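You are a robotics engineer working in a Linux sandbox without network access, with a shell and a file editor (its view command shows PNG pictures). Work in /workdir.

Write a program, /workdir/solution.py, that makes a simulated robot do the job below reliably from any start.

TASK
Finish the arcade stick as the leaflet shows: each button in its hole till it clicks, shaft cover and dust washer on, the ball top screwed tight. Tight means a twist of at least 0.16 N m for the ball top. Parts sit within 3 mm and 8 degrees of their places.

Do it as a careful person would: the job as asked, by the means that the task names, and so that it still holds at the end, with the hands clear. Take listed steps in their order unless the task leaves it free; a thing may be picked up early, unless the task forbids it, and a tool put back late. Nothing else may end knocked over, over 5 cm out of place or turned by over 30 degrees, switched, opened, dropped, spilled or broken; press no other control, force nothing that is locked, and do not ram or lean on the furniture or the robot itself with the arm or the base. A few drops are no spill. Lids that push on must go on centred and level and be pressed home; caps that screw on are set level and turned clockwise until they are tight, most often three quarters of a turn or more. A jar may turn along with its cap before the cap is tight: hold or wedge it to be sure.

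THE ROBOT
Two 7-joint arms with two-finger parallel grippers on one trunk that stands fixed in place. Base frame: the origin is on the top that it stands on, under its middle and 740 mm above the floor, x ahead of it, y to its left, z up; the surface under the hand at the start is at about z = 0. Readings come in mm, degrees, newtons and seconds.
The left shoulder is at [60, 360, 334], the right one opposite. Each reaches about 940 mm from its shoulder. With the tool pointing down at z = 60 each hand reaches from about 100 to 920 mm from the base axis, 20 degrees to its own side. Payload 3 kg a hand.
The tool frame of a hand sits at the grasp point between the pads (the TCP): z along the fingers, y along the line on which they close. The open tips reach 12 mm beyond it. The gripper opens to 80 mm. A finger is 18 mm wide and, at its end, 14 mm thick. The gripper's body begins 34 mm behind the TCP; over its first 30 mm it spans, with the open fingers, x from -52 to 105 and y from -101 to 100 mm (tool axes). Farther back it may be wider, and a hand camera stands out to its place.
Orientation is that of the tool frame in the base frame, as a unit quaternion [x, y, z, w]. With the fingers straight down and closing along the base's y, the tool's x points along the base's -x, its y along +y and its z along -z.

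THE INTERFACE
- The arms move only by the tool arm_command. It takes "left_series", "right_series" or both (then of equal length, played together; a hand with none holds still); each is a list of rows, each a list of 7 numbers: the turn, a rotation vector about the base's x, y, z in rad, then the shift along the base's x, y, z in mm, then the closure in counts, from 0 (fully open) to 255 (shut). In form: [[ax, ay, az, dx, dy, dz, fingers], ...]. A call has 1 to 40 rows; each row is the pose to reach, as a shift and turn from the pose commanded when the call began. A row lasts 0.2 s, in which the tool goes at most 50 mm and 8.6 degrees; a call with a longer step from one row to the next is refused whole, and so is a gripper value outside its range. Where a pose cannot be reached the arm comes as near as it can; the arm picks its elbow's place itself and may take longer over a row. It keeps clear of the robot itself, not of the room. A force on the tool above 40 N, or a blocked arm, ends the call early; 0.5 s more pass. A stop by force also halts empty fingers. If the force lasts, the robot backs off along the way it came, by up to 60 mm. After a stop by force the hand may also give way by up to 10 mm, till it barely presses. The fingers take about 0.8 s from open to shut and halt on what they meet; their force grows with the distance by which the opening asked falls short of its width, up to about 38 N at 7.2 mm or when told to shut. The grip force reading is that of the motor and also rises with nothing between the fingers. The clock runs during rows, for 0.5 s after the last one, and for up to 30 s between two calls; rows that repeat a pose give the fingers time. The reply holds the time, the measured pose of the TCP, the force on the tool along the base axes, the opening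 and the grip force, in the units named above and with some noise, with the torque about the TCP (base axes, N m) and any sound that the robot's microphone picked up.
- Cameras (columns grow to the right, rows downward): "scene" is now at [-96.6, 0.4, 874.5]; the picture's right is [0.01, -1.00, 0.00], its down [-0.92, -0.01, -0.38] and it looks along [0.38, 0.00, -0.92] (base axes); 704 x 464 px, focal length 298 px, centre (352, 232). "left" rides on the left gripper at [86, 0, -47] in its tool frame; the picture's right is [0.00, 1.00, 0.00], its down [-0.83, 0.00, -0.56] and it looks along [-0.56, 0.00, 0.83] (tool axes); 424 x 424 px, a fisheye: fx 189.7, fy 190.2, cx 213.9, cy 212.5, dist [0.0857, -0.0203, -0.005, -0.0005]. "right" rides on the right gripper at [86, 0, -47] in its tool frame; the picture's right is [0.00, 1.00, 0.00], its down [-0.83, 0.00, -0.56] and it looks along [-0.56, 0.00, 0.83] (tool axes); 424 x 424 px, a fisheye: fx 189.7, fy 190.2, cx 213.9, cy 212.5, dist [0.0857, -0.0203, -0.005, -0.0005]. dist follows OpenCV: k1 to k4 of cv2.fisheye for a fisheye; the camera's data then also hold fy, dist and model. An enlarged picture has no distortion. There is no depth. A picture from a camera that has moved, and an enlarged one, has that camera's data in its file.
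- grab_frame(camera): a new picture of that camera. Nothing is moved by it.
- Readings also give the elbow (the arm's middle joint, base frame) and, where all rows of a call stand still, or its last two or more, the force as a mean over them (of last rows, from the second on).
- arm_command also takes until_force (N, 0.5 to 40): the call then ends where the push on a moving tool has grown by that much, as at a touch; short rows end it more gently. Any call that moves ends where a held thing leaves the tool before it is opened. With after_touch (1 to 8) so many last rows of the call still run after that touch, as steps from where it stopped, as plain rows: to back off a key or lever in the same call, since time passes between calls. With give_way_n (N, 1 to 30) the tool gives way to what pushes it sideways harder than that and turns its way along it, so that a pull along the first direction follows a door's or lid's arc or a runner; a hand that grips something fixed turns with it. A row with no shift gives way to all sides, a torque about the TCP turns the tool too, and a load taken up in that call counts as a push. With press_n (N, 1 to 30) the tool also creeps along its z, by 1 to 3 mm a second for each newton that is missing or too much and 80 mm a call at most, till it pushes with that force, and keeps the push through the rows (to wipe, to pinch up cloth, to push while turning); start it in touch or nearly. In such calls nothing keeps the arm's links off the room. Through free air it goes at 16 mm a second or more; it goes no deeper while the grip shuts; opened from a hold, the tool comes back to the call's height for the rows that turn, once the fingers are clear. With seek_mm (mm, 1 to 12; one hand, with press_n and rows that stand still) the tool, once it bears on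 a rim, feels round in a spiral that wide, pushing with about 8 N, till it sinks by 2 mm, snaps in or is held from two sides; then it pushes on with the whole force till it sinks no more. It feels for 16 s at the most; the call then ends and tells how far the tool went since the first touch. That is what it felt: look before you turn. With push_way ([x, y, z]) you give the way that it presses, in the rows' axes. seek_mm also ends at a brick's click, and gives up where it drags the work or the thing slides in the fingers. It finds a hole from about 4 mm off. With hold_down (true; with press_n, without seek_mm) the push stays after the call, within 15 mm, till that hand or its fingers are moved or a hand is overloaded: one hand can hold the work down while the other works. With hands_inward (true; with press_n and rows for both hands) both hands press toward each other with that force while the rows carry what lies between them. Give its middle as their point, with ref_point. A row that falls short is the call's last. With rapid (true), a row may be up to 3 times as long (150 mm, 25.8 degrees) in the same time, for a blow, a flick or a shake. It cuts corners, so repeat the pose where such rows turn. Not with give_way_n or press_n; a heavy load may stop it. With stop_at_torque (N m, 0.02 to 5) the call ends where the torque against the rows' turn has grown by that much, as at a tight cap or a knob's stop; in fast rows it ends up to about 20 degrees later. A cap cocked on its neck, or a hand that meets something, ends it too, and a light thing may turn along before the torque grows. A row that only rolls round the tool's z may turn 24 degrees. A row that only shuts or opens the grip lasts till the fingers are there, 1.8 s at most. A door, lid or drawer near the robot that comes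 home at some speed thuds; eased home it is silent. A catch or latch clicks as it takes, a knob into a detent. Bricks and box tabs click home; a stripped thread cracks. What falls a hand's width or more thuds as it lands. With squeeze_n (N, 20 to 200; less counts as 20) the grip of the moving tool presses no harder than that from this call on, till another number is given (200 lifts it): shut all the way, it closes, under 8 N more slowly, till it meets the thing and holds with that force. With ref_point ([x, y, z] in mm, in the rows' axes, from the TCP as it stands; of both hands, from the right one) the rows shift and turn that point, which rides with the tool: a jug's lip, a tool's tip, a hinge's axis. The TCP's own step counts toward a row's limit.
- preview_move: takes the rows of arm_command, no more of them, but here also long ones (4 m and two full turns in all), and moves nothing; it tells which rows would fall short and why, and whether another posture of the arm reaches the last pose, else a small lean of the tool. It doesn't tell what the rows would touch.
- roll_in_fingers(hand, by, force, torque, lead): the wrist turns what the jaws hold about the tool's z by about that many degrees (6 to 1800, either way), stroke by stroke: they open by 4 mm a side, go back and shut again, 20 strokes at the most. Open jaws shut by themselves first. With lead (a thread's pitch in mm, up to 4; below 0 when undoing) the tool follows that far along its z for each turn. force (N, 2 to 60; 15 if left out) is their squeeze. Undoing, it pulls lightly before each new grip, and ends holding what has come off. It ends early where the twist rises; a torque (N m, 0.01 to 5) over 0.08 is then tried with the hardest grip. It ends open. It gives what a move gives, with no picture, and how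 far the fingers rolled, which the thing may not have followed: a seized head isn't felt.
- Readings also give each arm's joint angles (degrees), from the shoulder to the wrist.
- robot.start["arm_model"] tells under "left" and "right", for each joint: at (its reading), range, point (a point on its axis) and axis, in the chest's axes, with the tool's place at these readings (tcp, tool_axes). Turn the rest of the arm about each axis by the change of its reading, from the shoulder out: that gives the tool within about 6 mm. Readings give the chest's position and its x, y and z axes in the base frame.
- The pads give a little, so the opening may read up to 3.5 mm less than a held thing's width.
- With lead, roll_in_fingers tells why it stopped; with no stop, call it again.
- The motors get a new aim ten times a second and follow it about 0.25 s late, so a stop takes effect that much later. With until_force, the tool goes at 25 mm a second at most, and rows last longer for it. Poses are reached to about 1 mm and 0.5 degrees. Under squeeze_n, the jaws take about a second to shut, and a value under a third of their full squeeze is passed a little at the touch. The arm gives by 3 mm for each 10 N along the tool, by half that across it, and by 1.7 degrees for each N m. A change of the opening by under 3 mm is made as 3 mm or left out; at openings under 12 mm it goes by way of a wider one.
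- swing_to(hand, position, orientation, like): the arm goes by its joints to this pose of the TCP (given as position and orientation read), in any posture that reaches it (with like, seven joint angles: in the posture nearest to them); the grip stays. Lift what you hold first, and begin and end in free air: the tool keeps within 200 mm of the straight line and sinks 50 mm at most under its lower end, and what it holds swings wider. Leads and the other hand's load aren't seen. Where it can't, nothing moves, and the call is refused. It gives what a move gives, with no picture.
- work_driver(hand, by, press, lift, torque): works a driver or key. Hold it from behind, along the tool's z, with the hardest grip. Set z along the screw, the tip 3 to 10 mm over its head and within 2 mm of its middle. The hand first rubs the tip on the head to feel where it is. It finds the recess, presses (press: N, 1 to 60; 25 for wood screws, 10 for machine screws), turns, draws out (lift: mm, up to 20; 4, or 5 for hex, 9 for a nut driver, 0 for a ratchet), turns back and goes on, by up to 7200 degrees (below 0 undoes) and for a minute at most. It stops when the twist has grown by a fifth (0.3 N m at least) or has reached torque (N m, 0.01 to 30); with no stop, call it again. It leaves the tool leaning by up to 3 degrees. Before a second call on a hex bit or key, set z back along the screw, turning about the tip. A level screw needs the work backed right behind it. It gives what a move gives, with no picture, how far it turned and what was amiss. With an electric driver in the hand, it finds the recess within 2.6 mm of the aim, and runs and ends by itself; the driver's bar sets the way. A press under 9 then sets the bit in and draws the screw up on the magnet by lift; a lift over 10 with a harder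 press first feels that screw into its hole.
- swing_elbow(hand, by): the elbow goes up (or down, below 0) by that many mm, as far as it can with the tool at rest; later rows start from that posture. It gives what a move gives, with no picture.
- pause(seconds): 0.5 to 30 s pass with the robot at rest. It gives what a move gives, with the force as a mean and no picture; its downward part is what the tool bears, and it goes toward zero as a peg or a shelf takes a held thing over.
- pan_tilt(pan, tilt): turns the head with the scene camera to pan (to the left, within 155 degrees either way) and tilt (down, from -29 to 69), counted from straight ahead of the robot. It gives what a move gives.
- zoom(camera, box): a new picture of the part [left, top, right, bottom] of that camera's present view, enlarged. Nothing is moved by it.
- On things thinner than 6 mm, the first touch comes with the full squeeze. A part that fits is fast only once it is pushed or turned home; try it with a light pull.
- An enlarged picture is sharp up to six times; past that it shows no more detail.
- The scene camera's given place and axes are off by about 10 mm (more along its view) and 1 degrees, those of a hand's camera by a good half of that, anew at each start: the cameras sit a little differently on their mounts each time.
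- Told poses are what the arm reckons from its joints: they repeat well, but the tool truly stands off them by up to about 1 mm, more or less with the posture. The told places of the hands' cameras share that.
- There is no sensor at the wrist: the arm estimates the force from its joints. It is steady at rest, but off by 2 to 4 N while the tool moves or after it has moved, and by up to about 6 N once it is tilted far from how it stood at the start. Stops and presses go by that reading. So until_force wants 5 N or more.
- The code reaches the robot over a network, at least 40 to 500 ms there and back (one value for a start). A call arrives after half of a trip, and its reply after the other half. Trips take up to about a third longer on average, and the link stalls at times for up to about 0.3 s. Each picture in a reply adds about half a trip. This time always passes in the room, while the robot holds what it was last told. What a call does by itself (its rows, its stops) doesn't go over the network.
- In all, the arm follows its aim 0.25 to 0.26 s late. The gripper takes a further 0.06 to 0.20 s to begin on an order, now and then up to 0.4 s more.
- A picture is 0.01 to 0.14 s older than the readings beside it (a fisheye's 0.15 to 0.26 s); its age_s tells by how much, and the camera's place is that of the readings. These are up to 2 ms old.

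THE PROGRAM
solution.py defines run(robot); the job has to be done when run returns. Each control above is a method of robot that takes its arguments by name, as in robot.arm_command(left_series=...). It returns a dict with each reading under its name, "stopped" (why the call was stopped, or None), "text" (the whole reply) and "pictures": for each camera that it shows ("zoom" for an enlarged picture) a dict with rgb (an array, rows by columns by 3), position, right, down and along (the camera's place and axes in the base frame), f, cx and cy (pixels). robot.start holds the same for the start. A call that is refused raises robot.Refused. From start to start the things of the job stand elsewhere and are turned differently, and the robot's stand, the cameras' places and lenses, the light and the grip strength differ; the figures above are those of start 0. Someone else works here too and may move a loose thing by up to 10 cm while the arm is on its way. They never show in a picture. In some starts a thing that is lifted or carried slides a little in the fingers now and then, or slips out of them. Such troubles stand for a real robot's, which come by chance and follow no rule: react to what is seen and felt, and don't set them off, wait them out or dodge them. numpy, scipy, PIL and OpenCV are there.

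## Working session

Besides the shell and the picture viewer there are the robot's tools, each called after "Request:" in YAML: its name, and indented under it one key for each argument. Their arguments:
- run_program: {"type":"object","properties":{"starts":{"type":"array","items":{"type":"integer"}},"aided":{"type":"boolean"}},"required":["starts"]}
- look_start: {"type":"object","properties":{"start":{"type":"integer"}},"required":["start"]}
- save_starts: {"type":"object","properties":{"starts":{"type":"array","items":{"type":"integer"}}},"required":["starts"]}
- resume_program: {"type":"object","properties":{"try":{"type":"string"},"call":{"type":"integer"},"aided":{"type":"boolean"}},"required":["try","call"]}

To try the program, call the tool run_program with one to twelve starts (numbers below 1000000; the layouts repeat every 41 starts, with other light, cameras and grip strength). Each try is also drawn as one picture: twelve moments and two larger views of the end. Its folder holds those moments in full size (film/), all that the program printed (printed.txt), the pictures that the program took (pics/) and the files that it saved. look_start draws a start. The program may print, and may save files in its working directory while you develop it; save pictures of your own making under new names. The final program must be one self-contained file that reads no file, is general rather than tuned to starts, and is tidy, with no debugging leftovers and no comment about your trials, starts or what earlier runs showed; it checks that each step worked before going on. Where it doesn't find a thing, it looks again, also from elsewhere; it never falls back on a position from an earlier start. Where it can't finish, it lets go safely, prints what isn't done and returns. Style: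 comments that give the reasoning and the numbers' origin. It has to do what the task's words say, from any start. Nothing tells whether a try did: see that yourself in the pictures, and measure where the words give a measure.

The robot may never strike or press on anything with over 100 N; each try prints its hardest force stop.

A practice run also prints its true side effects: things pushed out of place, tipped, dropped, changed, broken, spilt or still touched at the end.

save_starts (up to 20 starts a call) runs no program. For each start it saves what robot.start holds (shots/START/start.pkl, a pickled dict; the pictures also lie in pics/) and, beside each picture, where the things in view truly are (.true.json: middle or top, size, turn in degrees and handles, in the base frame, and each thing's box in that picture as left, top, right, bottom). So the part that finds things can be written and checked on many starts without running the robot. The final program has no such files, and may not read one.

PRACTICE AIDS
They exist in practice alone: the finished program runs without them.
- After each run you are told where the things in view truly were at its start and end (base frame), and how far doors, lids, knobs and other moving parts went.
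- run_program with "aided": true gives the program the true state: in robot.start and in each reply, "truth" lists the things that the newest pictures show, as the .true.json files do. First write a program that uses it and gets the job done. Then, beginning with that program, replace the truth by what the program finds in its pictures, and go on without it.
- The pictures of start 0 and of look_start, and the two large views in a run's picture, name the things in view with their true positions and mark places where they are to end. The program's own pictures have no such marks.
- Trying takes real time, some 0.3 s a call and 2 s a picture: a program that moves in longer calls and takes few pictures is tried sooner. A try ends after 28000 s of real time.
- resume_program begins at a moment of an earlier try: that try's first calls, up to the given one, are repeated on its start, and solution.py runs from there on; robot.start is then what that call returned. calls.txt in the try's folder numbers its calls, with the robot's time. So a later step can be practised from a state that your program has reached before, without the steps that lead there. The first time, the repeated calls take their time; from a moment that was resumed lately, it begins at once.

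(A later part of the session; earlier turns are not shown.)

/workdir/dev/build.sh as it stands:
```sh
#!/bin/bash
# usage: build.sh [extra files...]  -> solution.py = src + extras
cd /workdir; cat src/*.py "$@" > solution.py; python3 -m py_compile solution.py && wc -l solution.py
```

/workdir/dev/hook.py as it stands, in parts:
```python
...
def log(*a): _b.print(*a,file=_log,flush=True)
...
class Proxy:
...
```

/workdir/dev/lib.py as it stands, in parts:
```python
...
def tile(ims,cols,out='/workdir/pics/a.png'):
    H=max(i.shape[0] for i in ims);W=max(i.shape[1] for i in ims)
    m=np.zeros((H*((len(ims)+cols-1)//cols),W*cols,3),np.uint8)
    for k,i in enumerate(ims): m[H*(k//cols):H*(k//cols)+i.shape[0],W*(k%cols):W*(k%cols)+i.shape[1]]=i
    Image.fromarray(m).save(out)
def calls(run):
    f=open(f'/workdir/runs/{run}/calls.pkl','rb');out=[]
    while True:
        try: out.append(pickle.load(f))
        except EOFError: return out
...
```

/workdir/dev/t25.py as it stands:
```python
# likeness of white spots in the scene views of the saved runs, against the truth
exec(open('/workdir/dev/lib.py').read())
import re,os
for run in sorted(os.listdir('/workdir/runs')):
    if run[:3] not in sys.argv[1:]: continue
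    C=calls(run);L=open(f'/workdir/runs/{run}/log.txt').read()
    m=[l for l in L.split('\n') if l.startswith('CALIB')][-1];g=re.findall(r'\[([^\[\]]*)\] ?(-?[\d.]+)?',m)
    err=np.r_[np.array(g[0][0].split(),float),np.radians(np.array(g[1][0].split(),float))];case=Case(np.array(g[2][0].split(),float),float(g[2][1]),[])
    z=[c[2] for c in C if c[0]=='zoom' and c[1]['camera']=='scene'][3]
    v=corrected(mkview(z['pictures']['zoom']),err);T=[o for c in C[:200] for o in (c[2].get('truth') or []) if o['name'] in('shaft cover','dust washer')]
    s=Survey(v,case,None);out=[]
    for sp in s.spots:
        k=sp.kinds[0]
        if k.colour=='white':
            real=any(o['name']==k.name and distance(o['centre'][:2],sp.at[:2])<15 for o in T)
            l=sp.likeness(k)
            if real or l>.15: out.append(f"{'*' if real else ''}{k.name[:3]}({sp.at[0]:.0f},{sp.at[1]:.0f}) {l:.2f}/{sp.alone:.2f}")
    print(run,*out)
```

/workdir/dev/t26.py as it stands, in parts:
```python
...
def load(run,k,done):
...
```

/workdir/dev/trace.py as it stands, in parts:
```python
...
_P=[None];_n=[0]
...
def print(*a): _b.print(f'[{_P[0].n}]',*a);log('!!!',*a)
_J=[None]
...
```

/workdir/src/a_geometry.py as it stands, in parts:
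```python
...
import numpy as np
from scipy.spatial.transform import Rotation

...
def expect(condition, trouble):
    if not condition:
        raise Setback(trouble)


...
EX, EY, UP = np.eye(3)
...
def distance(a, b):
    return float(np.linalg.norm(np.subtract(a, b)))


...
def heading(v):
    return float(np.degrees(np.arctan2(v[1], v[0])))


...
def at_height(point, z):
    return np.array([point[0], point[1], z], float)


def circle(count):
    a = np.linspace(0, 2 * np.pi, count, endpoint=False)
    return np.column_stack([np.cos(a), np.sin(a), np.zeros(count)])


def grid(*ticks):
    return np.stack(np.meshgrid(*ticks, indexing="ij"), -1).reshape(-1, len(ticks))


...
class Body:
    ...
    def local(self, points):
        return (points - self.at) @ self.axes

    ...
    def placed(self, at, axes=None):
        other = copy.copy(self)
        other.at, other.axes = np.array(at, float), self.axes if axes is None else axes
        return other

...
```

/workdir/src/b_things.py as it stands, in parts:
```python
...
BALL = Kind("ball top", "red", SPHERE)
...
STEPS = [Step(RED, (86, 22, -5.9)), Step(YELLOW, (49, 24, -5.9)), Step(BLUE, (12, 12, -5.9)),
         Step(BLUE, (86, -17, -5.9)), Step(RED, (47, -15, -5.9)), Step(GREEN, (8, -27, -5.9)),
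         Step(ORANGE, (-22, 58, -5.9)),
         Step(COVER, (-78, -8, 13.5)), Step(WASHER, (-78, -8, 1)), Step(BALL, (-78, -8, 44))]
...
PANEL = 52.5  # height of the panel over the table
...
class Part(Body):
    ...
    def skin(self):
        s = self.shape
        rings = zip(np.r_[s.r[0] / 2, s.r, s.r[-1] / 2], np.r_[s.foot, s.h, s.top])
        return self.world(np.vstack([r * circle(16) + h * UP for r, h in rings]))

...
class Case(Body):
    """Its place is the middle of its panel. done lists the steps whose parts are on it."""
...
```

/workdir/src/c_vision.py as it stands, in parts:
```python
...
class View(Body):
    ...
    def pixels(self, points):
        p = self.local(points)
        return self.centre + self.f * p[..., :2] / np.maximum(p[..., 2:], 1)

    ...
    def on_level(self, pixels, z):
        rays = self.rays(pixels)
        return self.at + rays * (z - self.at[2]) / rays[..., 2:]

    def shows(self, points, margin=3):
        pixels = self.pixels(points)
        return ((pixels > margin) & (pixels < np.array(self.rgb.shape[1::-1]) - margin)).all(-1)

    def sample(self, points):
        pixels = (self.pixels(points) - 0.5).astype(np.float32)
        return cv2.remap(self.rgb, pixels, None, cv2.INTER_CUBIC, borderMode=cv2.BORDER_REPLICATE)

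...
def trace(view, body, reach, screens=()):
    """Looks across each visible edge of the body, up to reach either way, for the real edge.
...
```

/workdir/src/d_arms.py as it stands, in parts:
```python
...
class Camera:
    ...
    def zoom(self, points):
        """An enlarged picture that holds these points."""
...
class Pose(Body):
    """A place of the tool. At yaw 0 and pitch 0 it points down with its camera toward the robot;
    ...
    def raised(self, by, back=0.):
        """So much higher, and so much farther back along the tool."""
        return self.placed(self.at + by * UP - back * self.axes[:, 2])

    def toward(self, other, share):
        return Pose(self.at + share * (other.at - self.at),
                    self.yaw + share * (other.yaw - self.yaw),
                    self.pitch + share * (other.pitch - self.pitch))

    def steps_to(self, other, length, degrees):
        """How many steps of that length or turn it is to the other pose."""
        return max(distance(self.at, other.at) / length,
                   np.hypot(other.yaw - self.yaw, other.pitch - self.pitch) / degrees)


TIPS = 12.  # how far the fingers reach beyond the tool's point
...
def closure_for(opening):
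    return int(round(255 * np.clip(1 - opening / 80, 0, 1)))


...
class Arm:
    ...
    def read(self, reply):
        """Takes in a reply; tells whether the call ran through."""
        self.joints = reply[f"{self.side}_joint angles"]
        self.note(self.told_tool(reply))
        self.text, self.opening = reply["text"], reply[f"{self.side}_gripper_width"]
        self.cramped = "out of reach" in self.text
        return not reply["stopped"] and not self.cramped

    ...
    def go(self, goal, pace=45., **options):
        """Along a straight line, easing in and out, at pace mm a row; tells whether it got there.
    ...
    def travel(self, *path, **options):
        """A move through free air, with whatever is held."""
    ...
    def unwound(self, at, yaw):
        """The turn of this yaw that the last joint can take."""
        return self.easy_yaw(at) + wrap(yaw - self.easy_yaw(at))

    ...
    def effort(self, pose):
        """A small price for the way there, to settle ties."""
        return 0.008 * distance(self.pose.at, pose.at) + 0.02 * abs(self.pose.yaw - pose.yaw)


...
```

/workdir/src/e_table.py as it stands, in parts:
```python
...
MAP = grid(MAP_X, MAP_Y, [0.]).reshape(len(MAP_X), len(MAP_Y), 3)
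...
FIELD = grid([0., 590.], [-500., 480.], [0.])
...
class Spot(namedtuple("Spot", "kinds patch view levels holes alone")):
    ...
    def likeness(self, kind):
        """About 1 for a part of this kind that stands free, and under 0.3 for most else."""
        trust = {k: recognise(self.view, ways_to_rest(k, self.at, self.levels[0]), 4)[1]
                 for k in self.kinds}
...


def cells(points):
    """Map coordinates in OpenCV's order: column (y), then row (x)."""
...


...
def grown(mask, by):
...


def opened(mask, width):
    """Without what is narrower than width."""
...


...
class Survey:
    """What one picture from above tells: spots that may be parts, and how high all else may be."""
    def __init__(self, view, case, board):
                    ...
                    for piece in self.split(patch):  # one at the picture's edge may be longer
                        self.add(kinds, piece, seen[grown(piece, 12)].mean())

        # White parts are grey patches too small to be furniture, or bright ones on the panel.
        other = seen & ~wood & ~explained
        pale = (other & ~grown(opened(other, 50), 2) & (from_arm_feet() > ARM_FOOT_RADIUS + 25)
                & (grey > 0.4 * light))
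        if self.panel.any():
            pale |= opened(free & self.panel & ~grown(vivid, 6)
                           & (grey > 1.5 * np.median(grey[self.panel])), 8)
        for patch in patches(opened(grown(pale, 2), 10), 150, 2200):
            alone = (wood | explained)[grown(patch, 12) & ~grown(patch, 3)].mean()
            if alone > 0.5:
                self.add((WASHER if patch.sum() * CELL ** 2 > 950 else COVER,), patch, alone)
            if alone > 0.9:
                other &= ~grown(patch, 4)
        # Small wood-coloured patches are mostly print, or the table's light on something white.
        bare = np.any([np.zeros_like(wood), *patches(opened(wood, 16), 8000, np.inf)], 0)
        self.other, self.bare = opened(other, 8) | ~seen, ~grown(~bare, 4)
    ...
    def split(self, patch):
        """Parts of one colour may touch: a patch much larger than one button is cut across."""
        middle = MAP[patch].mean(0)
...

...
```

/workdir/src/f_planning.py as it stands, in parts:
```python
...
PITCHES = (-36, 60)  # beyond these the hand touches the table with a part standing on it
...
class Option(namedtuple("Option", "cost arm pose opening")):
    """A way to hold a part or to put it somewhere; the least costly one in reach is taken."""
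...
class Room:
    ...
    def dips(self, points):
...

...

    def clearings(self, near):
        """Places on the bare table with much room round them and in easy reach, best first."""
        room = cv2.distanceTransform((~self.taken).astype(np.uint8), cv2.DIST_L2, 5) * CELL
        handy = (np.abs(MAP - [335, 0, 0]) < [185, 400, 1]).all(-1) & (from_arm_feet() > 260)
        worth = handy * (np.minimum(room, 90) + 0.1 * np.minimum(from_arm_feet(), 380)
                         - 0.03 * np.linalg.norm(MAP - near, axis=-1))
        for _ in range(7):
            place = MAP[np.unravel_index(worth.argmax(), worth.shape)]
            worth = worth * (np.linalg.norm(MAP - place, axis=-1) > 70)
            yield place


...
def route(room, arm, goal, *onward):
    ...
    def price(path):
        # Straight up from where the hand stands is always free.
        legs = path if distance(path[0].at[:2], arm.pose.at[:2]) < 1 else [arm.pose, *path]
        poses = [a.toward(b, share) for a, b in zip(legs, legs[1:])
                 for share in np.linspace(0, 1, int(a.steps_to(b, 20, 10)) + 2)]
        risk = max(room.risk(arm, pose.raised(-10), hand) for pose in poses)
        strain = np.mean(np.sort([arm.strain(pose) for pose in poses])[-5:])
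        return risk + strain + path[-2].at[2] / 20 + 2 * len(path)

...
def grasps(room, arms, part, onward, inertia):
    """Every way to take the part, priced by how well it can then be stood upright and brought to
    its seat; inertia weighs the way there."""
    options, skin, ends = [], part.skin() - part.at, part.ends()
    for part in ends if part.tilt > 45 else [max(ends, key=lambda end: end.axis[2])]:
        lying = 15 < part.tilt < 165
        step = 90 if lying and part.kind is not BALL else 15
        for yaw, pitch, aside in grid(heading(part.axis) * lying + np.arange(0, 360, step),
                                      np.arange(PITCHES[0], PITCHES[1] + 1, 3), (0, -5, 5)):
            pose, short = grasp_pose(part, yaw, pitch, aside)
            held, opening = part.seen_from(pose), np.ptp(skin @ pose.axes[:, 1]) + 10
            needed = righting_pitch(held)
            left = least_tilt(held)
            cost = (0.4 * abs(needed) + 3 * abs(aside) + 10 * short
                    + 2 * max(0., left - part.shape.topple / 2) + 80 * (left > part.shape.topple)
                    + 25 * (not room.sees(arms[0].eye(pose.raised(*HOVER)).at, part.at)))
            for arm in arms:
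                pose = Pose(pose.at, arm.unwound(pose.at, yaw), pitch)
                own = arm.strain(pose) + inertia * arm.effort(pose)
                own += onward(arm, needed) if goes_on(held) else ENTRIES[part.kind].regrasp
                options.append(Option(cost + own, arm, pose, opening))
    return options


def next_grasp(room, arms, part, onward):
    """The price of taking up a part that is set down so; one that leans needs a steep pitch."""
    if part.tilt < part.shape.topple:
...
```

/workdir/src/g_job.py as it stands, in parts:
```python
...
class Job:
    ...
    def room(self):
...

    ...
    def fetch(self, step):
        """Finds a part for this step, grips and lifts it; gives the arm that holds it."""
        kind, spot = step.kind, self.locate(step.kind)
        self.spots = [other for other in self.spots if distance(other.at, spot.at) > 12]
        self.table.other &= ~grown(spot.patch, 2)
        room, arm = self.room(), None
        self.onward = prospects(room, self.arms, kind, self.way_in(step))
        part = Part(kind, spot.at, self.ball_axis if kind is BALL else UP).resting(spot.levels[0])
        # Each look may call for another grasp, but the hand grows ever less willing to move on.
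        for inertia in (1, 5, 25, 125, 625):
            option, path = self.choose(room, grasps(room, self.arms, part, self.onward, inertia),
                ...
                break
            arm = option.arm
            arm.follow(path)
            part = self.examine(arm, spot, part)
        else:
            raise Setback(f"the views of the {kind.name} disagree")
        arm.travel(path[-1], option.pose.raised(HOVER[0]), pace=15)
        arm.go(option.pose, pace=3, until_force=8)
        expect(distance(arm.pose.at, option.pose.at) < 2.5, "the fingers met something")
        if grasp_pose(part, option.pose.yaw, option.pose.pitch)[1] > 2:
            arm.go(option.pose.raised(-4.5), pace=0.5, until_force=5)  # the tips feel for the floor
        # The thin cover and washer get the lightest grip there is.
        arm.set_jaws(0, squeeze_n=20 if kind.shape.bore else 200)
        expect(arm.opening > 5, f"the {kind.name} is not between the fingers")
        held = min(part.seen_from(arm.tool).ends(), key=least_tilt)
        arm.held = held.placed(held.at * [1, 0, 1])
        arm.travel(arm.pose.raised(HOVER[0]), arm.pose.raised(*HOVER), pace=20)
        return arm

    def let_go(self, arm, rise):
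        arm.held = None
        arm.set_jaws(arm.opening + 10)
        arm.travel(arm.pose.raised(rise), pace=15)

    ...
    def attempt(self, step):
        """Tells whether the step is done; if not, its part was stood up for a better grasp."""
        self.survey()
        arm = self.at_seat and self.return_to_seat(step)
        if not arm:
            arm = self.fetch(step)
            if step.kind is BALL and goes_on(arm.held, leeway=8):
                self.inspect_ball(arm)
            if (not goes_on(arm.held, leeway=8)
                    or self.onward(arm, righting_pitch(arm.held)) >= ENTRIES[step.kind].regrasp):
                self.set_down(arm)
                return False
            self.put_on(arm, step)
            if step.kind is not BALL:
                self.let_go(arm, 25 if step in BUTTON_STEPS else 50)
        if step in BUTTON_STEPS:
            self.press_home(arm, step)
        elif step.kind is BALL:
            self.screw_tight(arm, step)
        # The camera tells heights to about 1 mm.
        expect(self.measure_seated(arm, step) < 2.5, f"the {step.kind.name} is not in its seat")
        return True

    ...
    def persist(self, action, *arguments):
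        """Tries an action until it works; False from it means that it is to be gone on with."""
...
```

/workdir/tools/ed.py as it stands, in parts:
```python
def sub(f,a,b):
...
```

View /workdir/pics/a.png

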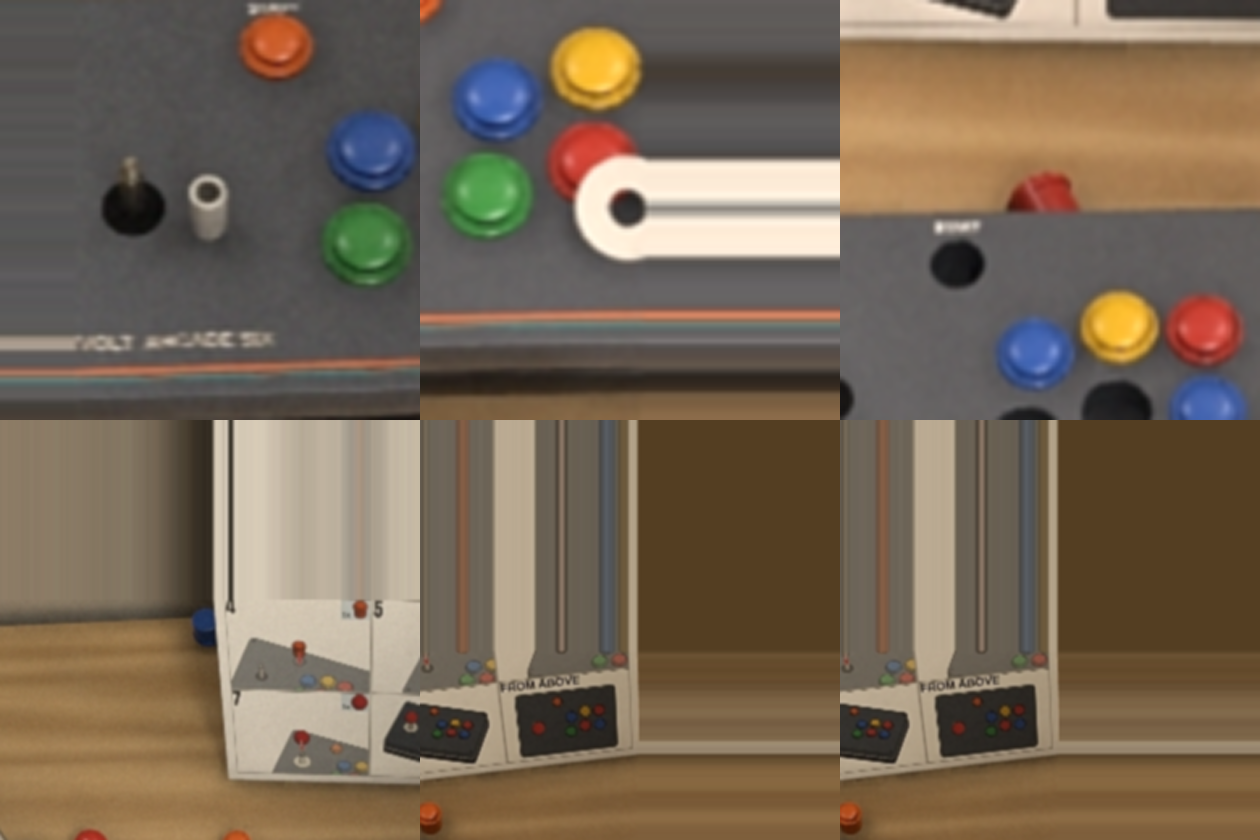

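```bash
cd /workdir; cat > dev/t28.py <<'EOF'
exec(open('/workdir/dev/t26.py').read().split("if __name__")[0])
def zooms(run,a,b): return [i for i,c in enumerate(calls(run)) if c[0]=='zoom' and c[1]['camera']=='scene' and a<=i<=b]
ims=[]
for run,a,done,at in (('030_start15',703,7,[304,-15,66]),('030_start16',878,8,[266,-22,58]),('030_start43',601,4,[685,-165,16])):
  for k in zooms(run,a,a+30)[:3]:
    s,case,board,arms=load(run,k,STEPS[:done]);at=np.array(at,float)
    p=s.view.pixels(at)
    if not s.view.shows(at): continue
    print(run,k,p,[(sp.kinds[0].name,sp.at,round(sp.alone,2),sp.levels,round(sp.likeness(sp.kinds[0]),2)) for sp in s.spots if distance(sp.at[:2],at[:2])<40])
    h=50
    ims.append(cv2.resize(cv2.getRectSubPix(np.clip(s.view.rgb*1.2,0,255).astype(np.uint8),(2*h,2*h),(float(p[0]),float(p[1]))),(320,320),interpolation=cv2.INTER_CUBIC))
    g=s.view.sample(MAP).mean(-1);q=s.view.on_level(p,0);c=np.round(cells(q)).astype(int)
    if run[-2:]=='15': print(np.median(g[s.panel]));print(g[c[1]-8:c[1]+9,c[0]-6:c[0]+7].astype(int))
tile(ims,4)
EOF
python3 dev/t28.py
```

```text
030_start15 711 [350.71 186.23] []
68.52839
[[ 57  55  56  54  54  54  55  54  53  52  52  54  55]
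 [ 57  55  53  51  59  69  71  67  58  48  48  52  54]
 [ 57  55  52  61  86 105 104  96  77  52  46  49  52]
 [ 57  54  54  87 108 108 105  99  85  62  47  47  50]
 [ 57  55  60 100 110 105 103  97  84  66  51  49  50]
 [ 57  56  63  98 107 103 101  95  82  66  52  51  53]
 [ 59  58  65  98 108 104 101  94  82  67  52  50  53]
 [ 61  60  66  97 107 105 105  99  84  69  54  52  54]
 [ 63  60  64  96 123 134 136 130 101  72  54  54  55]
 [ 63  59  63 110 149 143 130 137 138  97  55  55  54]
 [ 62  58  71 132 115  64  49  62 120 127  67  55  55]
 [ 63  60  82 135  68  34  40  41  80 135  85  56  57]
 [ 63  60  79 133  64  36  45  42  81 143  90  57  59]
 [ 62  60  72 125 100  55  52  60 118 135  75  58  59]
 [ 62  62  64  93 129 115 106 118 137  99  62  59  58]
 [ 64  63  62  62  83 116 127 111  83  63  60  61  59]
 [ 64  64  63  60  60  69  73  64  56  58  61  61  61]]
030_start15 712 [ 39.27 213.48] []
68.03454
[[ 56  57  55  50  49  50  53  50  52  51  51  54  56]
 [ 54  55  53  48  47  58  67  60  52  47  49  51  53]
 [ 55  55  53  50  75  95  89  86  69  48  48  51  51]
 [ 55  54  55  67  93  98  90  90  77  55  47  49  51]
 [ 58  55  57  78  95  96  94  91  79  60  46  47  51]
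 [ 62  58  61  87  96  97  98  95  83  64  49  49  52]
 [ 62  58  62  93 102 102 102  98  87  71  53  52  55]
 [ 62  59  65  97 104 103 104  99  86  73  57  55  57]
 [ 62  61  68 104 113 130 140 128  95  75  59  56  59]
 [ 62  61  69 116 151 145 131 142 136  99  60  56  57]
 [ 65  61  78 139 122  62  46  60 117 143  68  55  57]
 [ 65  61  87 142  63  37  43  42  75 155  78  53  58]
 [ 65  61  84 139  59  38  44  44  75 157  79  54  59]
 [ 65  61  64 135 108  50  43  48 106 143  71  59  61]
 [ 63  63  59 100 153 124 108 118 145  96  56  60  61]
 [ 64  64  61  63  96 125 138 129  91  61  57  60  60]
 [ 65  64  64  63  61  65  69  67  60  59  61  61  60]]
030_start15 713 [680.06 197.58] []
69.95352
[[ 57  55  55  53  50  50  52  53  54  52  51  54  55]
 [ 58  54  53  49  50  63  66  58  54  49  50  52  53]
 [ 57  53  50  51  81  97  92  87  73  51  50  51  51]
 [ 56  53  49  69 102  98  92  91  80  60  50  51  51]
 [ 58  56  52  87 105  98  94  91  80  67  52  49  50]
 [ 58  56  53  94 108 101  95  95  84  70  52  49  50]
 [ 60  58  56 102 110 101  96  99  88  73  52  51  53]
 [ 62  61  61 110 112 104  98  99  88  76  55  52  55]
 [ 62  61  62 115 120 135 138 129  96  75  56  54  55]
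 [ 61  59  59 127 160 149 131 143 148  98  55  54  56]
 [ 61  59  61 146 126  60  48  63 129 137  63  54  58]
 [ 63  59  69 152  77  37  45  47  86 147  69  52  59]
 [ 65  59  72 153  72  40  49  49  85 151  72  53  59]
 [ 65  61  67 140 100  46  46  53 113 148  67  56  60]
 [ 66  63  61 101 136 114  98 114 147 110  58  57  59]
 [ 66  66  64  66  92 126 132 130  93  64  56  59  60]
 [ 67  68  68  65  63  68  71  72  61  60  61  62  62]]
030_start16 887 [361.75 211.11] []
030_start16 888 [ 44.56 227.29] []
030_start16 889 [697.98 240.31] []
030_start43 611 [132.36  27.07] []
```

View /workdir/pics/a.png

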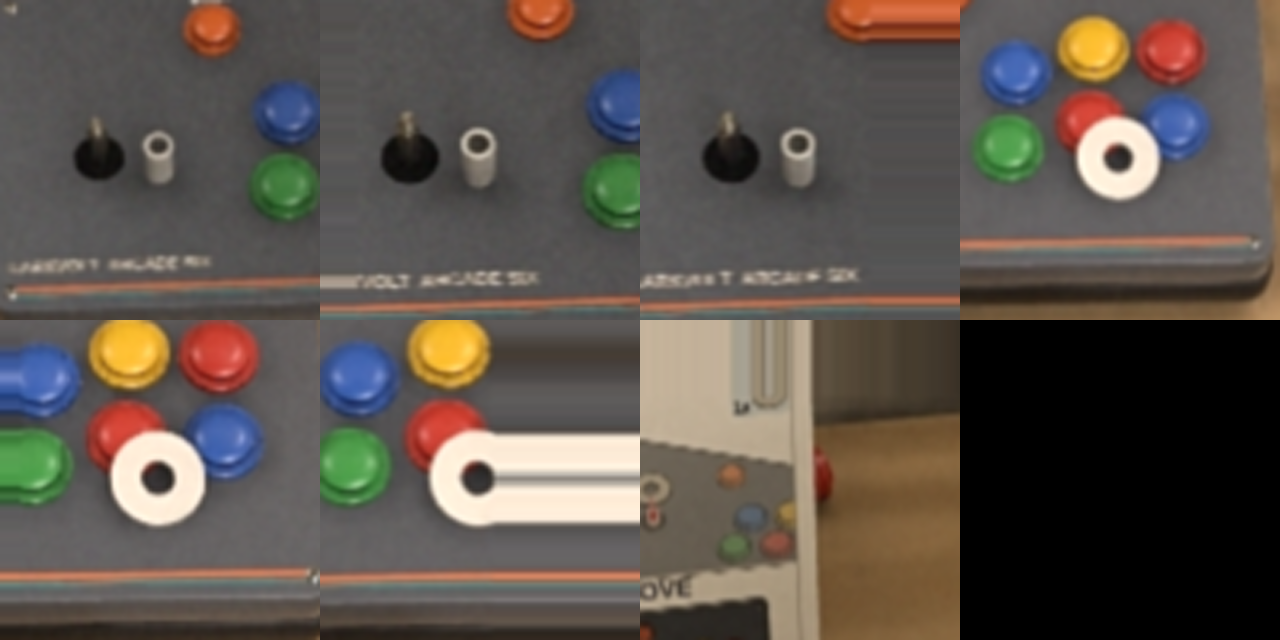

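```bash
cd /workdir; cat > /tmp/e.py <<'EOF'
exec(open('/workdir/tools/ed.py').read())
sub(E,"""            pale |= opened(free & self.panel & ~grown(vivid, 6)
                           & (grey > 1.5 * np.median(grey[self.panel])), 8)
""","""            # Widened so as to fill a bore, the panel's lettering is still under 14 mm high.
            bright = np.isin(names, ("white", "table")) & (grey > 1.35 * np.median(grey[self.panel]))
            pale |= opened(grown(bright & self.panel & ~grown(vivid, 6), 2), 14)
""")
sub(F,"""        poses = [a.toward(b, share) for a, b in zip(legs, legs[1:])
                 for share in np.linspace(0, 1, int(a.steps_to(b, 20, 10)) + 2)]
        risk = max(room.risk(arm, pose.raised(-10), hand) for pose in poses)
        strain = np.mean(np.sort([arm.strain(pose) for pose in poses])[-5:])
""","""        legs = [[a.toward(b, share) for share in np.linspace(0, 1, int(a.steps_to(b, 20, 10)) + 2)]
                for a, b in zip(legs, legs[1:])]
        risk = sum(max(room.risk(arm, pose.raised(-10), hand) for pose in leg) for leg in legs)
        strain = np.mean(np.sort([arm.strain(pose) for leg in legs for pose in leg])[-5:])
""")
sub(F,"""        lying = 15 < part.tilt < 165
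        step = 90 if lying and part.kind is not BALL else 15
        for yaw, pitch, aside in grid(heading(part.axis) * lying + np.arange(0, 360, step),
                                      np.arange(PITCHES[0], PITCHES[1] + 1, 3), (0, -5, 5)):
""","""        yaws = heading(part.axis) * (15 < part.tilt < 165) + np.arange(0, 360, 15)
        for yaw, pitch, aside in grid(yaws, np.arange(PITCHES[0], PITCHES[1] + 1, 3), (0, -5, 5)):
""")
sub(F,"""                options.append(Option(cost + own, arm, pose, opening))
    return options
""","""                options.append(Option(cost + own, arm, pose, opening))
                if pitch == 0:
                    # Where the tips have no room to get down, a shallow grasp at least shifts it.
                    options.append(Option(cost + own + 600, arm, pose.raised(7), opening))
    return options
""")
EOF
python3 /tmp/e.py; python3 dev/t28.py | grep "^030"; python3 dev/t25.py 029 026 | cut -c1-200; python3 - <<'EOF'
exec(open('/workdir/dev/lib.py').read())
C=calls('030_start16');print(C[877][0],C[877][2].keys(),list(C[877][2].get('pictures',{})));print(C[878][0],C[878][2].keys())
EOF
head -3 runs/030_start16/calls.txt; sed -n 876,881p runs/030_start16/calls.txt | cut -c1-150
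```

```text
030_start15 711 [350.71 186.23] []
030_start15 712 [ 39.27 213.48] []
030_start15 713 [680.06 197.58] []
030_start16 887 [361.75 211.11] [('dust washer', array([267.9 , -22.14,  53.5 ]), np.float64(1.0), [52.5], np.float64(2.04))]
030_start16 888 [ 44.56 227.29] [('dust washer', array([267.79, -21.66,  53.5 ]), np.float64(1.0), [52.5], np.float64(2.05))]
030_start16 889 [697.98 240.31] [('dust washer', array([268.46, -14.26,  53.5 ]), np.float64(1.0), [52.5], np.float64(2.04))]
030_start43 611 [132.36  27.07] []
026_start17 *dus(333,224) 2.10/0.99 *sha(355,270) 0.58/0.78 sha(424,477) 0.26/0.76 sha(428,351) 0.19/0.73 sha(428,394) 0.18/0.69 sha(430,436) 0.26/0.72
026_start4 *sha(173,203) 1.08/1.00 *dus(347,295) 2.11/1.00 sha(491,405) 0.18/0.71 sha(492,447) 0.18/0.71
026_start7 *sha(238,176) 1.33/1.00 *dus(357,195) 2.13/1.00 dus(471,413) 0.17/0.69 sha(482,377) 0.19/0.66
026_start9 *dus(340,243) 2.10/1.00 *sha(460,193) 1.04/1.00 dus(480,472) 0.16/0.68 sha(492,435) 0.17/0.68
029_start1 *dus(312,179) 2.09/1.00 *sha(366,52) 1.02/1.00 dus(476,409) 0.21/0.73 sha(483,331) 0.17/0.71 sha(486,372) 0.16/0.67
029_start10 *sha(226,351) 0.54/0.74 *dus(319,332) 2.14/1.00 sha(490,459) 0.21/0.68 sha(491,586) 0.22/0.70 sha(493,502) 0.19/0.71 sha(495,545) 0.19/0.63
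029_start11 sha(-7,452) 0.16/0.67 *sha(103,237) 1.61/1.00 *dus(316,289) 2.13/1.00 dus(472,522) 0.16/0.68 sha(480,402) 0.23/0.72 sha(481,444) 0.24/0.72 sha(482,487) 0.16/0.64 sha(511,-207) 0.16/0.60
029_start12 *sha(240,303) 1.27/1.00 *dus(424,330) 2.10/1.00 sha(483,588) 0.28/0.70 sha(484,461) 0.20/0.68 sha(486,503) 0.23/0.70 sha(488,548) 0.20/0.62
029_start13 *dus(333,275) 2.12/1.00 *sha(452,-81) 0.56/1.00 sha(486,406) 0.18/0.71 sha(488,449) 0.20/0.69 sha(489,492) 0.19/0.68
029_start8 *dus(293,173) 2.08/1.00 dus(424,420) 0.20/0.77 *sha(427,205) 1.01/1.00 sha(430,296) 0.21/0.74 sha(431,339) 0.17/0.72 sha(433,382) 0.18/0.71
zoom dict_keys(['stopped', 'text', '1.44 times; it has an f, cx and cy of its own', 'truth', 'pictures']) ['zoom']
arm_command dict_keys(['stopped', 'text', 'time_s', 'left_position', 'left_orientation', 'left_force', 'left_mean force', 'left_ft_torque', 'left_gripper_width', 'left_finger_force', 'left_joint angles', 'left_elbow', 'right_position', 'right_orientation', 'right_force', 'right_mean force', 'right_ft_torque', 'right_gripper_width', 'right_finger_force', 'right_joint angles', 'right_elbow', "left joints allow a turn about the tool's z of", 'chest position', 'chest axes', 'head pan, tilt', 'stops so far', 'truth', 'pictures'])
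1 1.9 s arm_command
2 3.9 s arm_command
3 6.7 s arm_command
876 1721.5 s arm_command
877 1721.8 s zoom
878 1723.0 s arm_command
879 1724.0 s arm_command
880 1724.8 s preview_move
881 1726.2 s arm_command
```

```bash
cd /workdir; cat > /tmp/e.py <<'EOF'
exec(open('/workdir/tools/ed.py').read())
sub(E,"""            # Widened so as to fill a bore, the panel's lettering is still under 14 mm high.
            bright = np.isin(names, ("white", "table")) & (grey > 1.35 * np.median(grey[self.panel]))
            pale |= opened(grown(bright & self.panel & ~grown(vivid, 6), 2), 14)
""","""            bright = self.panel & (names == "white") & (grey > 1.35 * np.median(grey[self.panel]))
            pale |= opened(~opened(~bright, 12), 10)  # bores are filled, the lettering is lost
""")
EOF
python3 /tmp/e.py; python3 dev/t28.py | grep "^030"; cat > dev/t29.py <<'EOF'
# white spots on the panel in the FIELD views before the cover and washer steps
exec(open('/workdir/dev/t26.py').read().split("if __name__")[0])
import os
for run in sorted(os.listdir('/workdir/runs')):
    if run[:3] not in sys.argv[1:]: continue
    L=open(f'/workdir/runs/{run}/log.txt').read();out=[]
    for st in (2,7,8):
        m=re.search(r'=== STEP %d .*?\[(\d+)\] zoom \{.camera.: .scene'%st,L,re.S)
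        if not m: continue
        s,case,board,arms=load(run,int(m[1]),STEPS[:st])
        out+=[(st,sp.kinds[0].name[:5],case.local(sp.at).round()[:2].tolist(),round(float(sp.likeness(sp.kinds[0])),2)) for sp in s.spots if PANEL in sp.levels]
    print(run,out)
EOF
python3 dev/t29.py 024 026 029 030
```

```text
030_start15 711 [350.71 186.23] [('shaft cover', array([306.6 , -15.85,  66.  ]), np.float64(1.0), [52.5], np.float64(1.76))]
030_start15 712 [ 39.27 213.48] [('shaft cover', array([308.25, -15.67,  66.  ]), np.float64(1.0), [52.5], np.float64(1.81))]
030_start15 713 [680.06 197.58] [('shaft cover', array([307.43, -15.77,  66.  ]), np.float64(1.0), [52.5], np.float64(1.81))]
030_start16 887 [361.75 211.11] [('dust washer', array([267.97, -22.13,  53.5 ]), np.float64(1.0), [52.5], np.float64(2.04))]
030_start16 888 [ 44.56 227.29] [('dust washer', array([267.9 , -21.85,  53.5 ]), np.float64(1.0), [52.5], np.float64(2.05))]
030_start16 889 [697.98 240.31] [('dust washer', array([267.98, -14.61,  53.5 ]), np.float64(1.0), [52.5], np.float64(2.04))]
030_start43 611 [132.36  27.07] []
024_start17 []
024_start19 []
024_start2 []
024_start3 [(2, 'shaft', [-100.0, -74.0], 0.42), (7, 'shaft', [-100.0, -74.0], 0.43)]
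024_start4 []
024_start5 []
024_start7 [(2, 'shaft', [-58.0, -70.0], 0.4), (2, 'shaft', [-110.0, -69.0], 0.39)]
024_start9 [(7, 'shaft', [-109.0, -64.0], 0.39)]
026_start17 []
026_start4 [(7, 'shaft', [-110.0, -62.0], 0.42)]
026_start7 [(2, 'shaft', [-81.0, -70.0], 0.4)]
026_start9 []
029_start1 [(2, 'shaft', [-19.0, 82.0], 0.62), (7, 'shaft', [-19.0, 82.0], 0.55)]
029_start10 [(2, 'shaft', [-106.0, -66.0], 0.62), (7, 'shaft', [-106.0, -66.0], 0.62)]
029_start11 [(2, 'shaft', [-86.0, -73.0], 0.53), (2, 'shaft', [-109.0, -73.0], 0.55), (7, 'shaft', [-86.0, -73.0], 0.41), (7, 'shaft', [-109.0, -73.0], 0.49)]
029_start12 [(2, 'shaft', [-52.0, -70.0], 0.42), (2, 'dust ', [-94.0, -67.0], 0.43), (7, 'dust ', [-85.0, -67.0], 0.37), (8, 'dust ', [-73.0, -67.0], 0.4)]
029_start13 [(2, 'dust ', [-88.0, -68.0], 0.38), (7, 'shaft', [-57.0, -72.0], 0.41), (7, 'shaft', [-97.0, -73.0], 0.4)]
029_start8 [(2, 'dust ', [-91.0, -68.0], 0.17), (2, 'shaft', [-41.0, -64.0], 0.34), (8, 'dust ', [-91.0, -68.0], 0.18)]
030_start15 []
030_start16 []
030_start18 [(2, 'shaft', [-61.0, -71.0], 0.34), (2, 'shaft', [-98.0, -72.0], 0.39)]
030_start43 []
```

```bash
cd /workdir; cat > /tmp/e.py <<'EOF'
exec(open('/workdir/tools/ed.py').read())
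sub(E,"""            pale |= opened(~opened(~bright, 12), 10)  # bores are filled, the lettering is lost
""","""            pale |= opened(binary_fill_holes(bright), 12)  # the lettering is narrower
""")
sub(A,"from scipy.spatial","from scipy.ndimage import binary_fill_holes\nfrom scipy.spatial")
EOF
python3 /tmp/e.py; python3 dev/t28.py | grep "^030"; python3 dev/t29.py 024 026 029 030 | grep -v "\[\]"; sed -i 's/binary_fill_holes(bright), 12/binary_fill_holes(bright), 10/' src/e_table.py; echo ten;  python3 dev/t28.py | grep "^030_start15"; python3 dev/t29.py 024 026 029 030 | grep -v "\[\]"
```

```text
030_start15 711 [350.71 186.23] [('shaft cover', array([309.34, -15.19,  66.  ]), np.float64(1.0), [52.5], np.float64(1.74))]
030_start15 712 [ 39.27 213.48] [('shaft cover', array([309.34, -15.19,  66.  ]), np.float64(1.0), [52.5], np.float64(1.81))]
030_start15 713 [680.06 197.58] [('shaft cover', array([309.34, -15.19,  66.  ]), np.float64(1.0), [52.5], np.float64(1.8))]
030_start16 887 [361.75 211.11] [('dust washer', array([267.95, -22.14,  53.5 ]), np.float64(1.0), [52.5], np.float64(2.04))]
030_start16 888 [ 44.56 227.29] [('dust washer', array([267.81, -21.94,  53.5 ]), np.float64(1.0), [52.5], np.float64(2.05))]
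030_start16 889 [697.98 240.31] []
030_start43 611 [132.36  27.07] []
ten
030_start15 711 [350.71 186.23] [('shaft cover', array([306.6 , -15.85,  66.  ]), np.float64(1.0), [52.5], np.float64(1.76))]
030_start15 712 [ 39.27 213.48] [('shaft cover', array([308.25, -15.67,  66.  ]), np.float64(1.0), [52.5], np.float64(1.81))]
030_start15 713 [680.06 197.58] [('shaft cover', array([307.43, -15.77,  66.  ]), np.float64(1.0), [52.5], np.float64(1.81))]
```

```bash
cd /workdir; cat > dev/x7.py <<'EOF'
# goes on from a moment of an earlier try, with that try's calibration (RESUME is prepended)
def run(robot):
    st=dict(robot.start);st['pictures']=dict(st.get('pictures') or {})
    for c in('scene','left','right'):
        if c not in st['pictures']: st['pictures'][c]=robot.grab_frame(camera=c)['pictures'][c]
    if 'left_position' not in st: st={**robot.pause(seconds=.5),'pictures':st['pictures']}
    class R:
        start=st;Refused=robot.Refused
        def __getattr__(s,n): return getattr(robot,n)
    _P[0]=rb=Proxy(R());_J[0]=job=Job(rb)
    errs,case,done,last=RESUME
    for cam,e in zip((job.arms[0].camera,job.arms[1].camera,job.scene),errs): cam.error=np.array(e)
    job.done+=STEPS[:done];job.case=Case(case[:2],case[2],job.done)
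    job.table=Survey(job.scene.zoom(FIELD),job.case,None);job.table.other&=MAP[...,0]>500
    for a in job.arms: a.closure=closure_for(a.opening)
    try:
        for step in STEPS[done:last]:
            job.at_seat,job.tried,job.regrets=False,[],[]
            if not job.persist(job.attempt,step): job.persist(job.recover);break
            job.done.append(step)
        job.persist(job.park,job.arms);print('done',len(job.done),'The arcade stick is finished.' if len(job.done)==last else '')
    except Exception: log(_tb.format_exc());raise
EOF
cat > tools/resume.py <<'EOF'
# usage: resume.py RUN done last [extras]
import sys,re,os,numpy as np
run,done,last=sys.argv[1],int(sys.argv[2]),int(sys.argv[3])
L=open(f'/workdir/runs/{run}/log.txt').read().split('\n');E=[]
for i,l in enumerate(L):
    if l.startswith('CALIB') and not L[i+1].startswith('!!!'):
        g=re.findall(r'\[([^\[\]]*)\] ?(-?[\d.]+)?',l);E.append([*map(float,g[0][0].split()),*np.radians(np.array(g[1][0].split(),float)).tolist()]);case=[*map(float,g[2][0].split()[:2]),float(g[2][1])]
open('/tmp/res.py','w').write(f'\nRESUME={(E[-3:],case,done,last)}\n')
os.system('/workdir/dev/build.sh dev/hook.py dev/trace.py /tmp/res.py dev/x7.py '+' '.join(sys.argv[4:]))
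EOF
python3 tools/resume.py 030_start16 8 9; cat /tmp/res.py
```

```text
1889 solution.py

RESUME=([[-0.96, -0.63, -0.71, -0.0005235987755982988, 0.00034906585039886593, -0.006108652381980153], [-2.82, 0.62, -5.12, -0.013962634015954637, -0.004537856055185257, -0.008552113334772215], [-2.82, -2.52, -2.14, 0.0010471975511965976, -0.011693705988362009, -0.02600540585471551]], [297.8, 38.47, -87.64], 8, 9)
```

Request:
resume_program:
  try: "030_start16"
  call: 879
  aided: true

```text
start 16: the program ran to its end; ended at 1849 s after 59 calls; force stops 1, the hardest at 40 N; side effects: none; picture: runs/031_start16/film.png
truly, at the start (base frame, mm): arcade stick case middle [298.0, 38.0, 45.0], turned -88.0 degrees; dust washer middle [319.0, 285.0, 23.0], turned -82.0 degrees; large blue button middle [123.0, -37.0, 14.0], turned 122.0 degrees; large yellow button middle [223.0, 257.0, 14.0], turned 2.0 degrees; large red button middle [431.0, 119.0, 14.0], turned 43.0 degrees; large green button middle [226.0, -252.0, 14.0], turned -159.0 degrees; large red button middle [412.0, -326.0, 14.0], turned -160.0 degrees; large blue button middle [395.0, -135.0, 14.0], turned 0.0 degrees; small orange button middle [445.0, 185.0, 14.0], turned 138.0 degrees; ball top middle [453.0, 289.0, 16.0], turned -17.0 degrees; hard drive middle [408.0, 367.0, 54.0], turned -90.0 degrees; hard drive middle [408.0, 405.0, 54.0], turned -90.0 degrees; hard drive middle [408.0, 443.0, 54.0], turned -90.0 degrees; arcade stick leaflet middle [604.0, 80.0, 133.0], turned -90.0 degrees; hard drive middle [408.0, 481.0, 54.0], turned -90.0 degrees; antenna middle [334.0, 399.0, 47.0], turned -90.0 degrees
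truly, at the end (base frame, mm): arcade stick case middle [298.0, 38.0, 45.0], turned -88.0 degrees; shaft cover middle [288.0, 116.0, 66.0], turned -172.0 degrees; dust washer middle [266.0, -22.0, 58.0], turned -72.0 degrees; large blue button middle [284.0, -48.0, 47.0], turned 90.0 degrees; large yellow button middle [324.0, -10.0, 47.0], turned 46.0 degrees; large red button middle [323.0, -47.0, 47.0], turned 26.0 degrees; large green button middle [272.0, 29.0, 47.0], turned -139.0 degrees; large red button middle [285.0, -9.0, 47.0], turned 41.0 degrees; large blue button middle [311.0, 27.0, 47.0], turned 30.0 degrees; small orange button middle [356.0, 62.0, 47.0], turned -53.0 degrees; ball top middle [453.0, 289.0, 16.0], turned -17.0 degrees; server frame middle [320.0, 685.0, 25.0], turned -90.0 degrees; hard drive middle [408.0, 481.0, 54.0], turned -90.0 degrees; thumb nut middle [334.0, 481.0, 26.0], turned -90.0 degrees; drive spacer middle [465.0, 685.0, 10.0], turned -90.0 degrees; hard drive middle [408.0, 443.0, 54.0], turned -90.0 degrees
[9] Setback: no free way is in reach
[12] Setback: no free way is in reach
[15] Setback: no free way is in reach
[18] Setback: no free way is in reach
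[21] Setback: no free way is in reach
[24] Setback: no free way is in reach
[27] Setback: no free way is in reach
[30] Setback: no free way is in reach
[33] Setback: no free way is in reach
[36] Setback: no free way is in reach
[39] Setback: no free way is in reach
[42] Setback: no free way is in reach
[45] Setback: no free way is in reach
[48] Setback: no free way is in reach
[51] Setback: no free way is in reach
[54] Setback: no free way is in reach
[56] done 8
```

```bash
cd /workdir; cat > /tmp/e.py <<'EOF'
exec(open('/workdir/tools/ed.py').read())
sub(F,"""                if pitch == 0:
                    # Where the tips have no room to get down, a shallow grasp at least shifts it.
                    options.append(Option(cost + own + 600, arm, pose.raised(7), opening))
    return options
""","""    # The last resort, dearer than any grasp with room for the fingers: shut tips on top of it.
    over = at_height(part.at, part.skin()[:, 2].max() + TIPS + 12)
    return options + [Option(600 + arm.strain(pose) + inertia * arm.effort(pose), arm, pose, 0)
                      for arm, yaw in product(arms, yaws)
                      for pose in [Pose(over, arm.unwound(over, yaw))]]
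""")
sub(F,"""    def clearings(self, near):
""","""    def way_out(self, part):
        \"\"\"The shift that takes the part farthest from what stands round it.\"\"\"
        base = part.at - (part.depth - 2) * UP + part.shape.radius * circle(8)
        return min(35 * circle(16), key=lambda way: sum(
            self.dips(base + share * way).sum() for share in (0.3, 0.6, 1, 1.4)))

    def clearings(self, near):
""")
sub(G,"""        expect(distance(arm.pose.at, option.pose.at) < 2.5, "the fingers met something")
""","""        expect(distance(arm.pose.at, option.pose.at) < 2.5, "the fingers met something")
        if option.opening == 0:
            self.draw_out(arm, room.way_out(part))
            return None
""")
sub(G,'''gives the arm that holds it."""
        kind, spot''','''gives the arm that holds it, or None
        if the part first had to be drawn out to where it can be gripped."""
        kind, spot''')
sub(G,"""    def let_go(self, arm, rise):
""","""    def draw_out(self, arm, way):
        \"\"\"The pads hold a part better than its ground does, so it slides along under them.\"\"\"
        arm.go(arm.pose.raised(-20), pace=1.5, until_force=6)
        arm.go(arm.pose.placed(arm.pose.at + way), pace=1.5, press_n=6)
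        arm.travel(arm.pose.raised(40), pace=10)

    def let_go(self, arm, rise):
""")
sub(G,"""            arm = self.fetch(step)
""","""            arm = self.fetch(step)
            if not arm:
                return False
""")
sub(G,"if not, its part was stood up for a better grasp","if not, its part was moved for a better grasp")
EOF
python3 /tmp/e.py; python3 tools/resume.py 030_start16 8 9
```

```text
1908 solution.py
```

Request:
resume_program:
  try: "030_start16"
  call: 879
  aided: true

```text
start 16: the program ran to its end; ended at 1849 s after 62 calls; force stops 0; side effects: none; picture: runs/032_start16/film.png
truly, at the start (base frame, mm): arcade stick case middle [298.0, 38.0, 45.0], turned -88.0 degrees; dust washer middle [319.0, 285.0, 23.0], turned -82.0 degrees; large blue button middle [123.0, -37.0, 14.0], turned 122.0 degrees; large yellow button middle [223.0, 257.0, 14.0], turned 2.0 degrees; large red button middle [431.0, 119.0, 14.0], turned 43.0 degrees; large green button middle [226.0, -252.0, 14.0], turned -159.0 degrees; large red button middle [412.0, -326.0, 14.0], turned -160.0 degrees; large blue button middle [395.0, -135.0, 14.0], turned 0.0 degrees; small orange button middle [445.0, 185.0, 14.0], turned 138.0 degrees; ball top middle [453.0, 289.0, 16.0], turned -17.0 degrees; hard drive middle [408.0, 367.0, 54.0], turned -90.0 degrees; hard drive middle [408.0, 405.0, 54.0], turned -90.0 degrees; hard drive middle [408.0, 443.0, 54.0], turned -90.0 degrees; arcade stick leaflet middle [604.0, 80.0, 133.0], turned -90.0 degrees; hard drive middle [408.0, 481.0, 54.0], turned -90.0 degrees; antenna middle [334.0, 399.0, 47.0], turned -90.0 degrees
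truly, at the end (base frame, mm): arcade stick case middle [298.0, 38.0, 45.0], turned -88.0 degrees; shaft cover middle [288.0, 116.0, 66.0], turned -172.0 degrees; dust washer middle [288.0, 116.0, 53.0], turned -75.0 degrees; large blue button middle [284.0, -48.0, 47.0], turned 90.0 degrees; large yellow button middle [324.0, -10.0, 47.0], turned 46.0 degrees; large red button middle [323.0, -47.0, 47.0], turned 26.0 degrees; large green button middle [272.0, 29.0, 47.0], turned -139.0 degrees; large red button middle [285.0, -9.0, 47.0], turned 41.0 degrees; large blue button middle [311.0, 27.0, 47.0], turned 30.0 degrees; small orange button middle [356.0, 62.0, 47.0], turned -53.0 degrees; ball top middle [453.0, 289.0, 16.0], turned -17.0 degrees; server frame middle [320.0, 685.0, 25.0], turned -90.0 degrees; hard drive middle [408.0, 481.0, 54.0], turned -90.0 degrees; thumb nut middle [334.0, 481.0, 26.0], turned -90.0 degrees; drive spacer middle [465.0, 685.0, 10.0], turned -90.0 degrees; hard drive middle [408.0, 443.0, 54.0], turned -90.0 degrees
[59] done 9 The arcade stick is finished.
```

```bash
cd /workdir; python3 tools/resume.py 030_start15 7 8
```

```text
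1908 solution.py
```

Request:
resume_program:
  try: "030_start15"
  call: 704
  aided: true

```text
start 15: the program ran to its end; ended at 1497 s after 42 calls; force stops 0; side effects: none; picture: runs/033_start15/film.png
truly, at the start (base frame, mm): arcade stick case middle [320.0, -65.0, 45.0], turned -90.0 degrees; shaft cover middle [193.0, 88.0, 14.0], turned -176.0 degrees; dust washer middle [294.0, 191.0, 23.0], turned -99.0 degrees; large blue button middle [181.0, -160.0, 14.0], turned -161.0 degrees; large yellow button middle [215.0, 162.0, 14.0], turned -16.0 degrees; large red button middle [376.0, -277.0, 14.0], turned 177.0 degrees; large green button middle [98.0, -180.0, 14.0], turned -151.0 degrees; large red button middle [374.0, -385.0, 14.0], turned -156.0 degrees; large blue button middle [306.0, -355.0, 14.0], turned -136.0 degrees; small orange button middle [453.0, -11.0, 14.0], turned 146.0 degrees; ball top middle [445.0, 91.0, 16.0], turned 169.0 degrees; arcade stick leaflet middle [602.0, -102.0, 133.0], turned -86.0 degrees; hard drive middle [408.0, 267.0, 54.0], turned -90.0 degrees; hard drive middle [408.0, 305.0, 54.0], turned -90.0 degrees; hard drive middle [408.0, 343.0, 54.0], turned -90.0 degrees; antenna middle [334.0, 261.0, 47.0], turned -90.0 degrees
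truly, at the end (base frame, mm): arcade stick case middle [320.0, -65.0, 45.0], turned -90.0 degrees; shaft cover middle [312.0, 13.0, 66.0], turned 39.0 degrees; dust washer middle [294.0, 191.0, 23.0], turned -99.0 degrees; large blue button middle [332.0, -77.0, 47.0], turned -159.0 degrees; large yellow button middle [344.0, -114.0, 47.0], turned 82.0 degrees; large red button middle [342.0, -151.0, 47.0], turned 178.0 degrees; large green button middle [293.0, -73.0, 47.0], turned 107.0 degrees; large red button middle [305.0, -112.0, 47.0], turned 7.0 degrees; large blue button middle [303.0, -151.0, 47.0], turned -112.0 degrees; small orange button middle [378.0, -43.0, 47.0], turned -157.0 degrees; ball top middle [445.0, 91.0, 16.0], turned 169.0 degrees; server frame middle [320.0, 585.0, 25.0], turned -90.0 degrees; drive spacer middle [465.0, 585.0, 10.0], turned -90.0 degrees; game server leaflet middle [619.0, 585.0, 133.0], turned -90.0 degrees; card holder middle [340.0, 847.0, 11.0], turned -90.0 degrees
[39] done 8 The arcade stick is finished.
```

```bash
cd /workdir; python3 tools/resume.py 030_start16 4 5
```

```text
1908 solution.py
```

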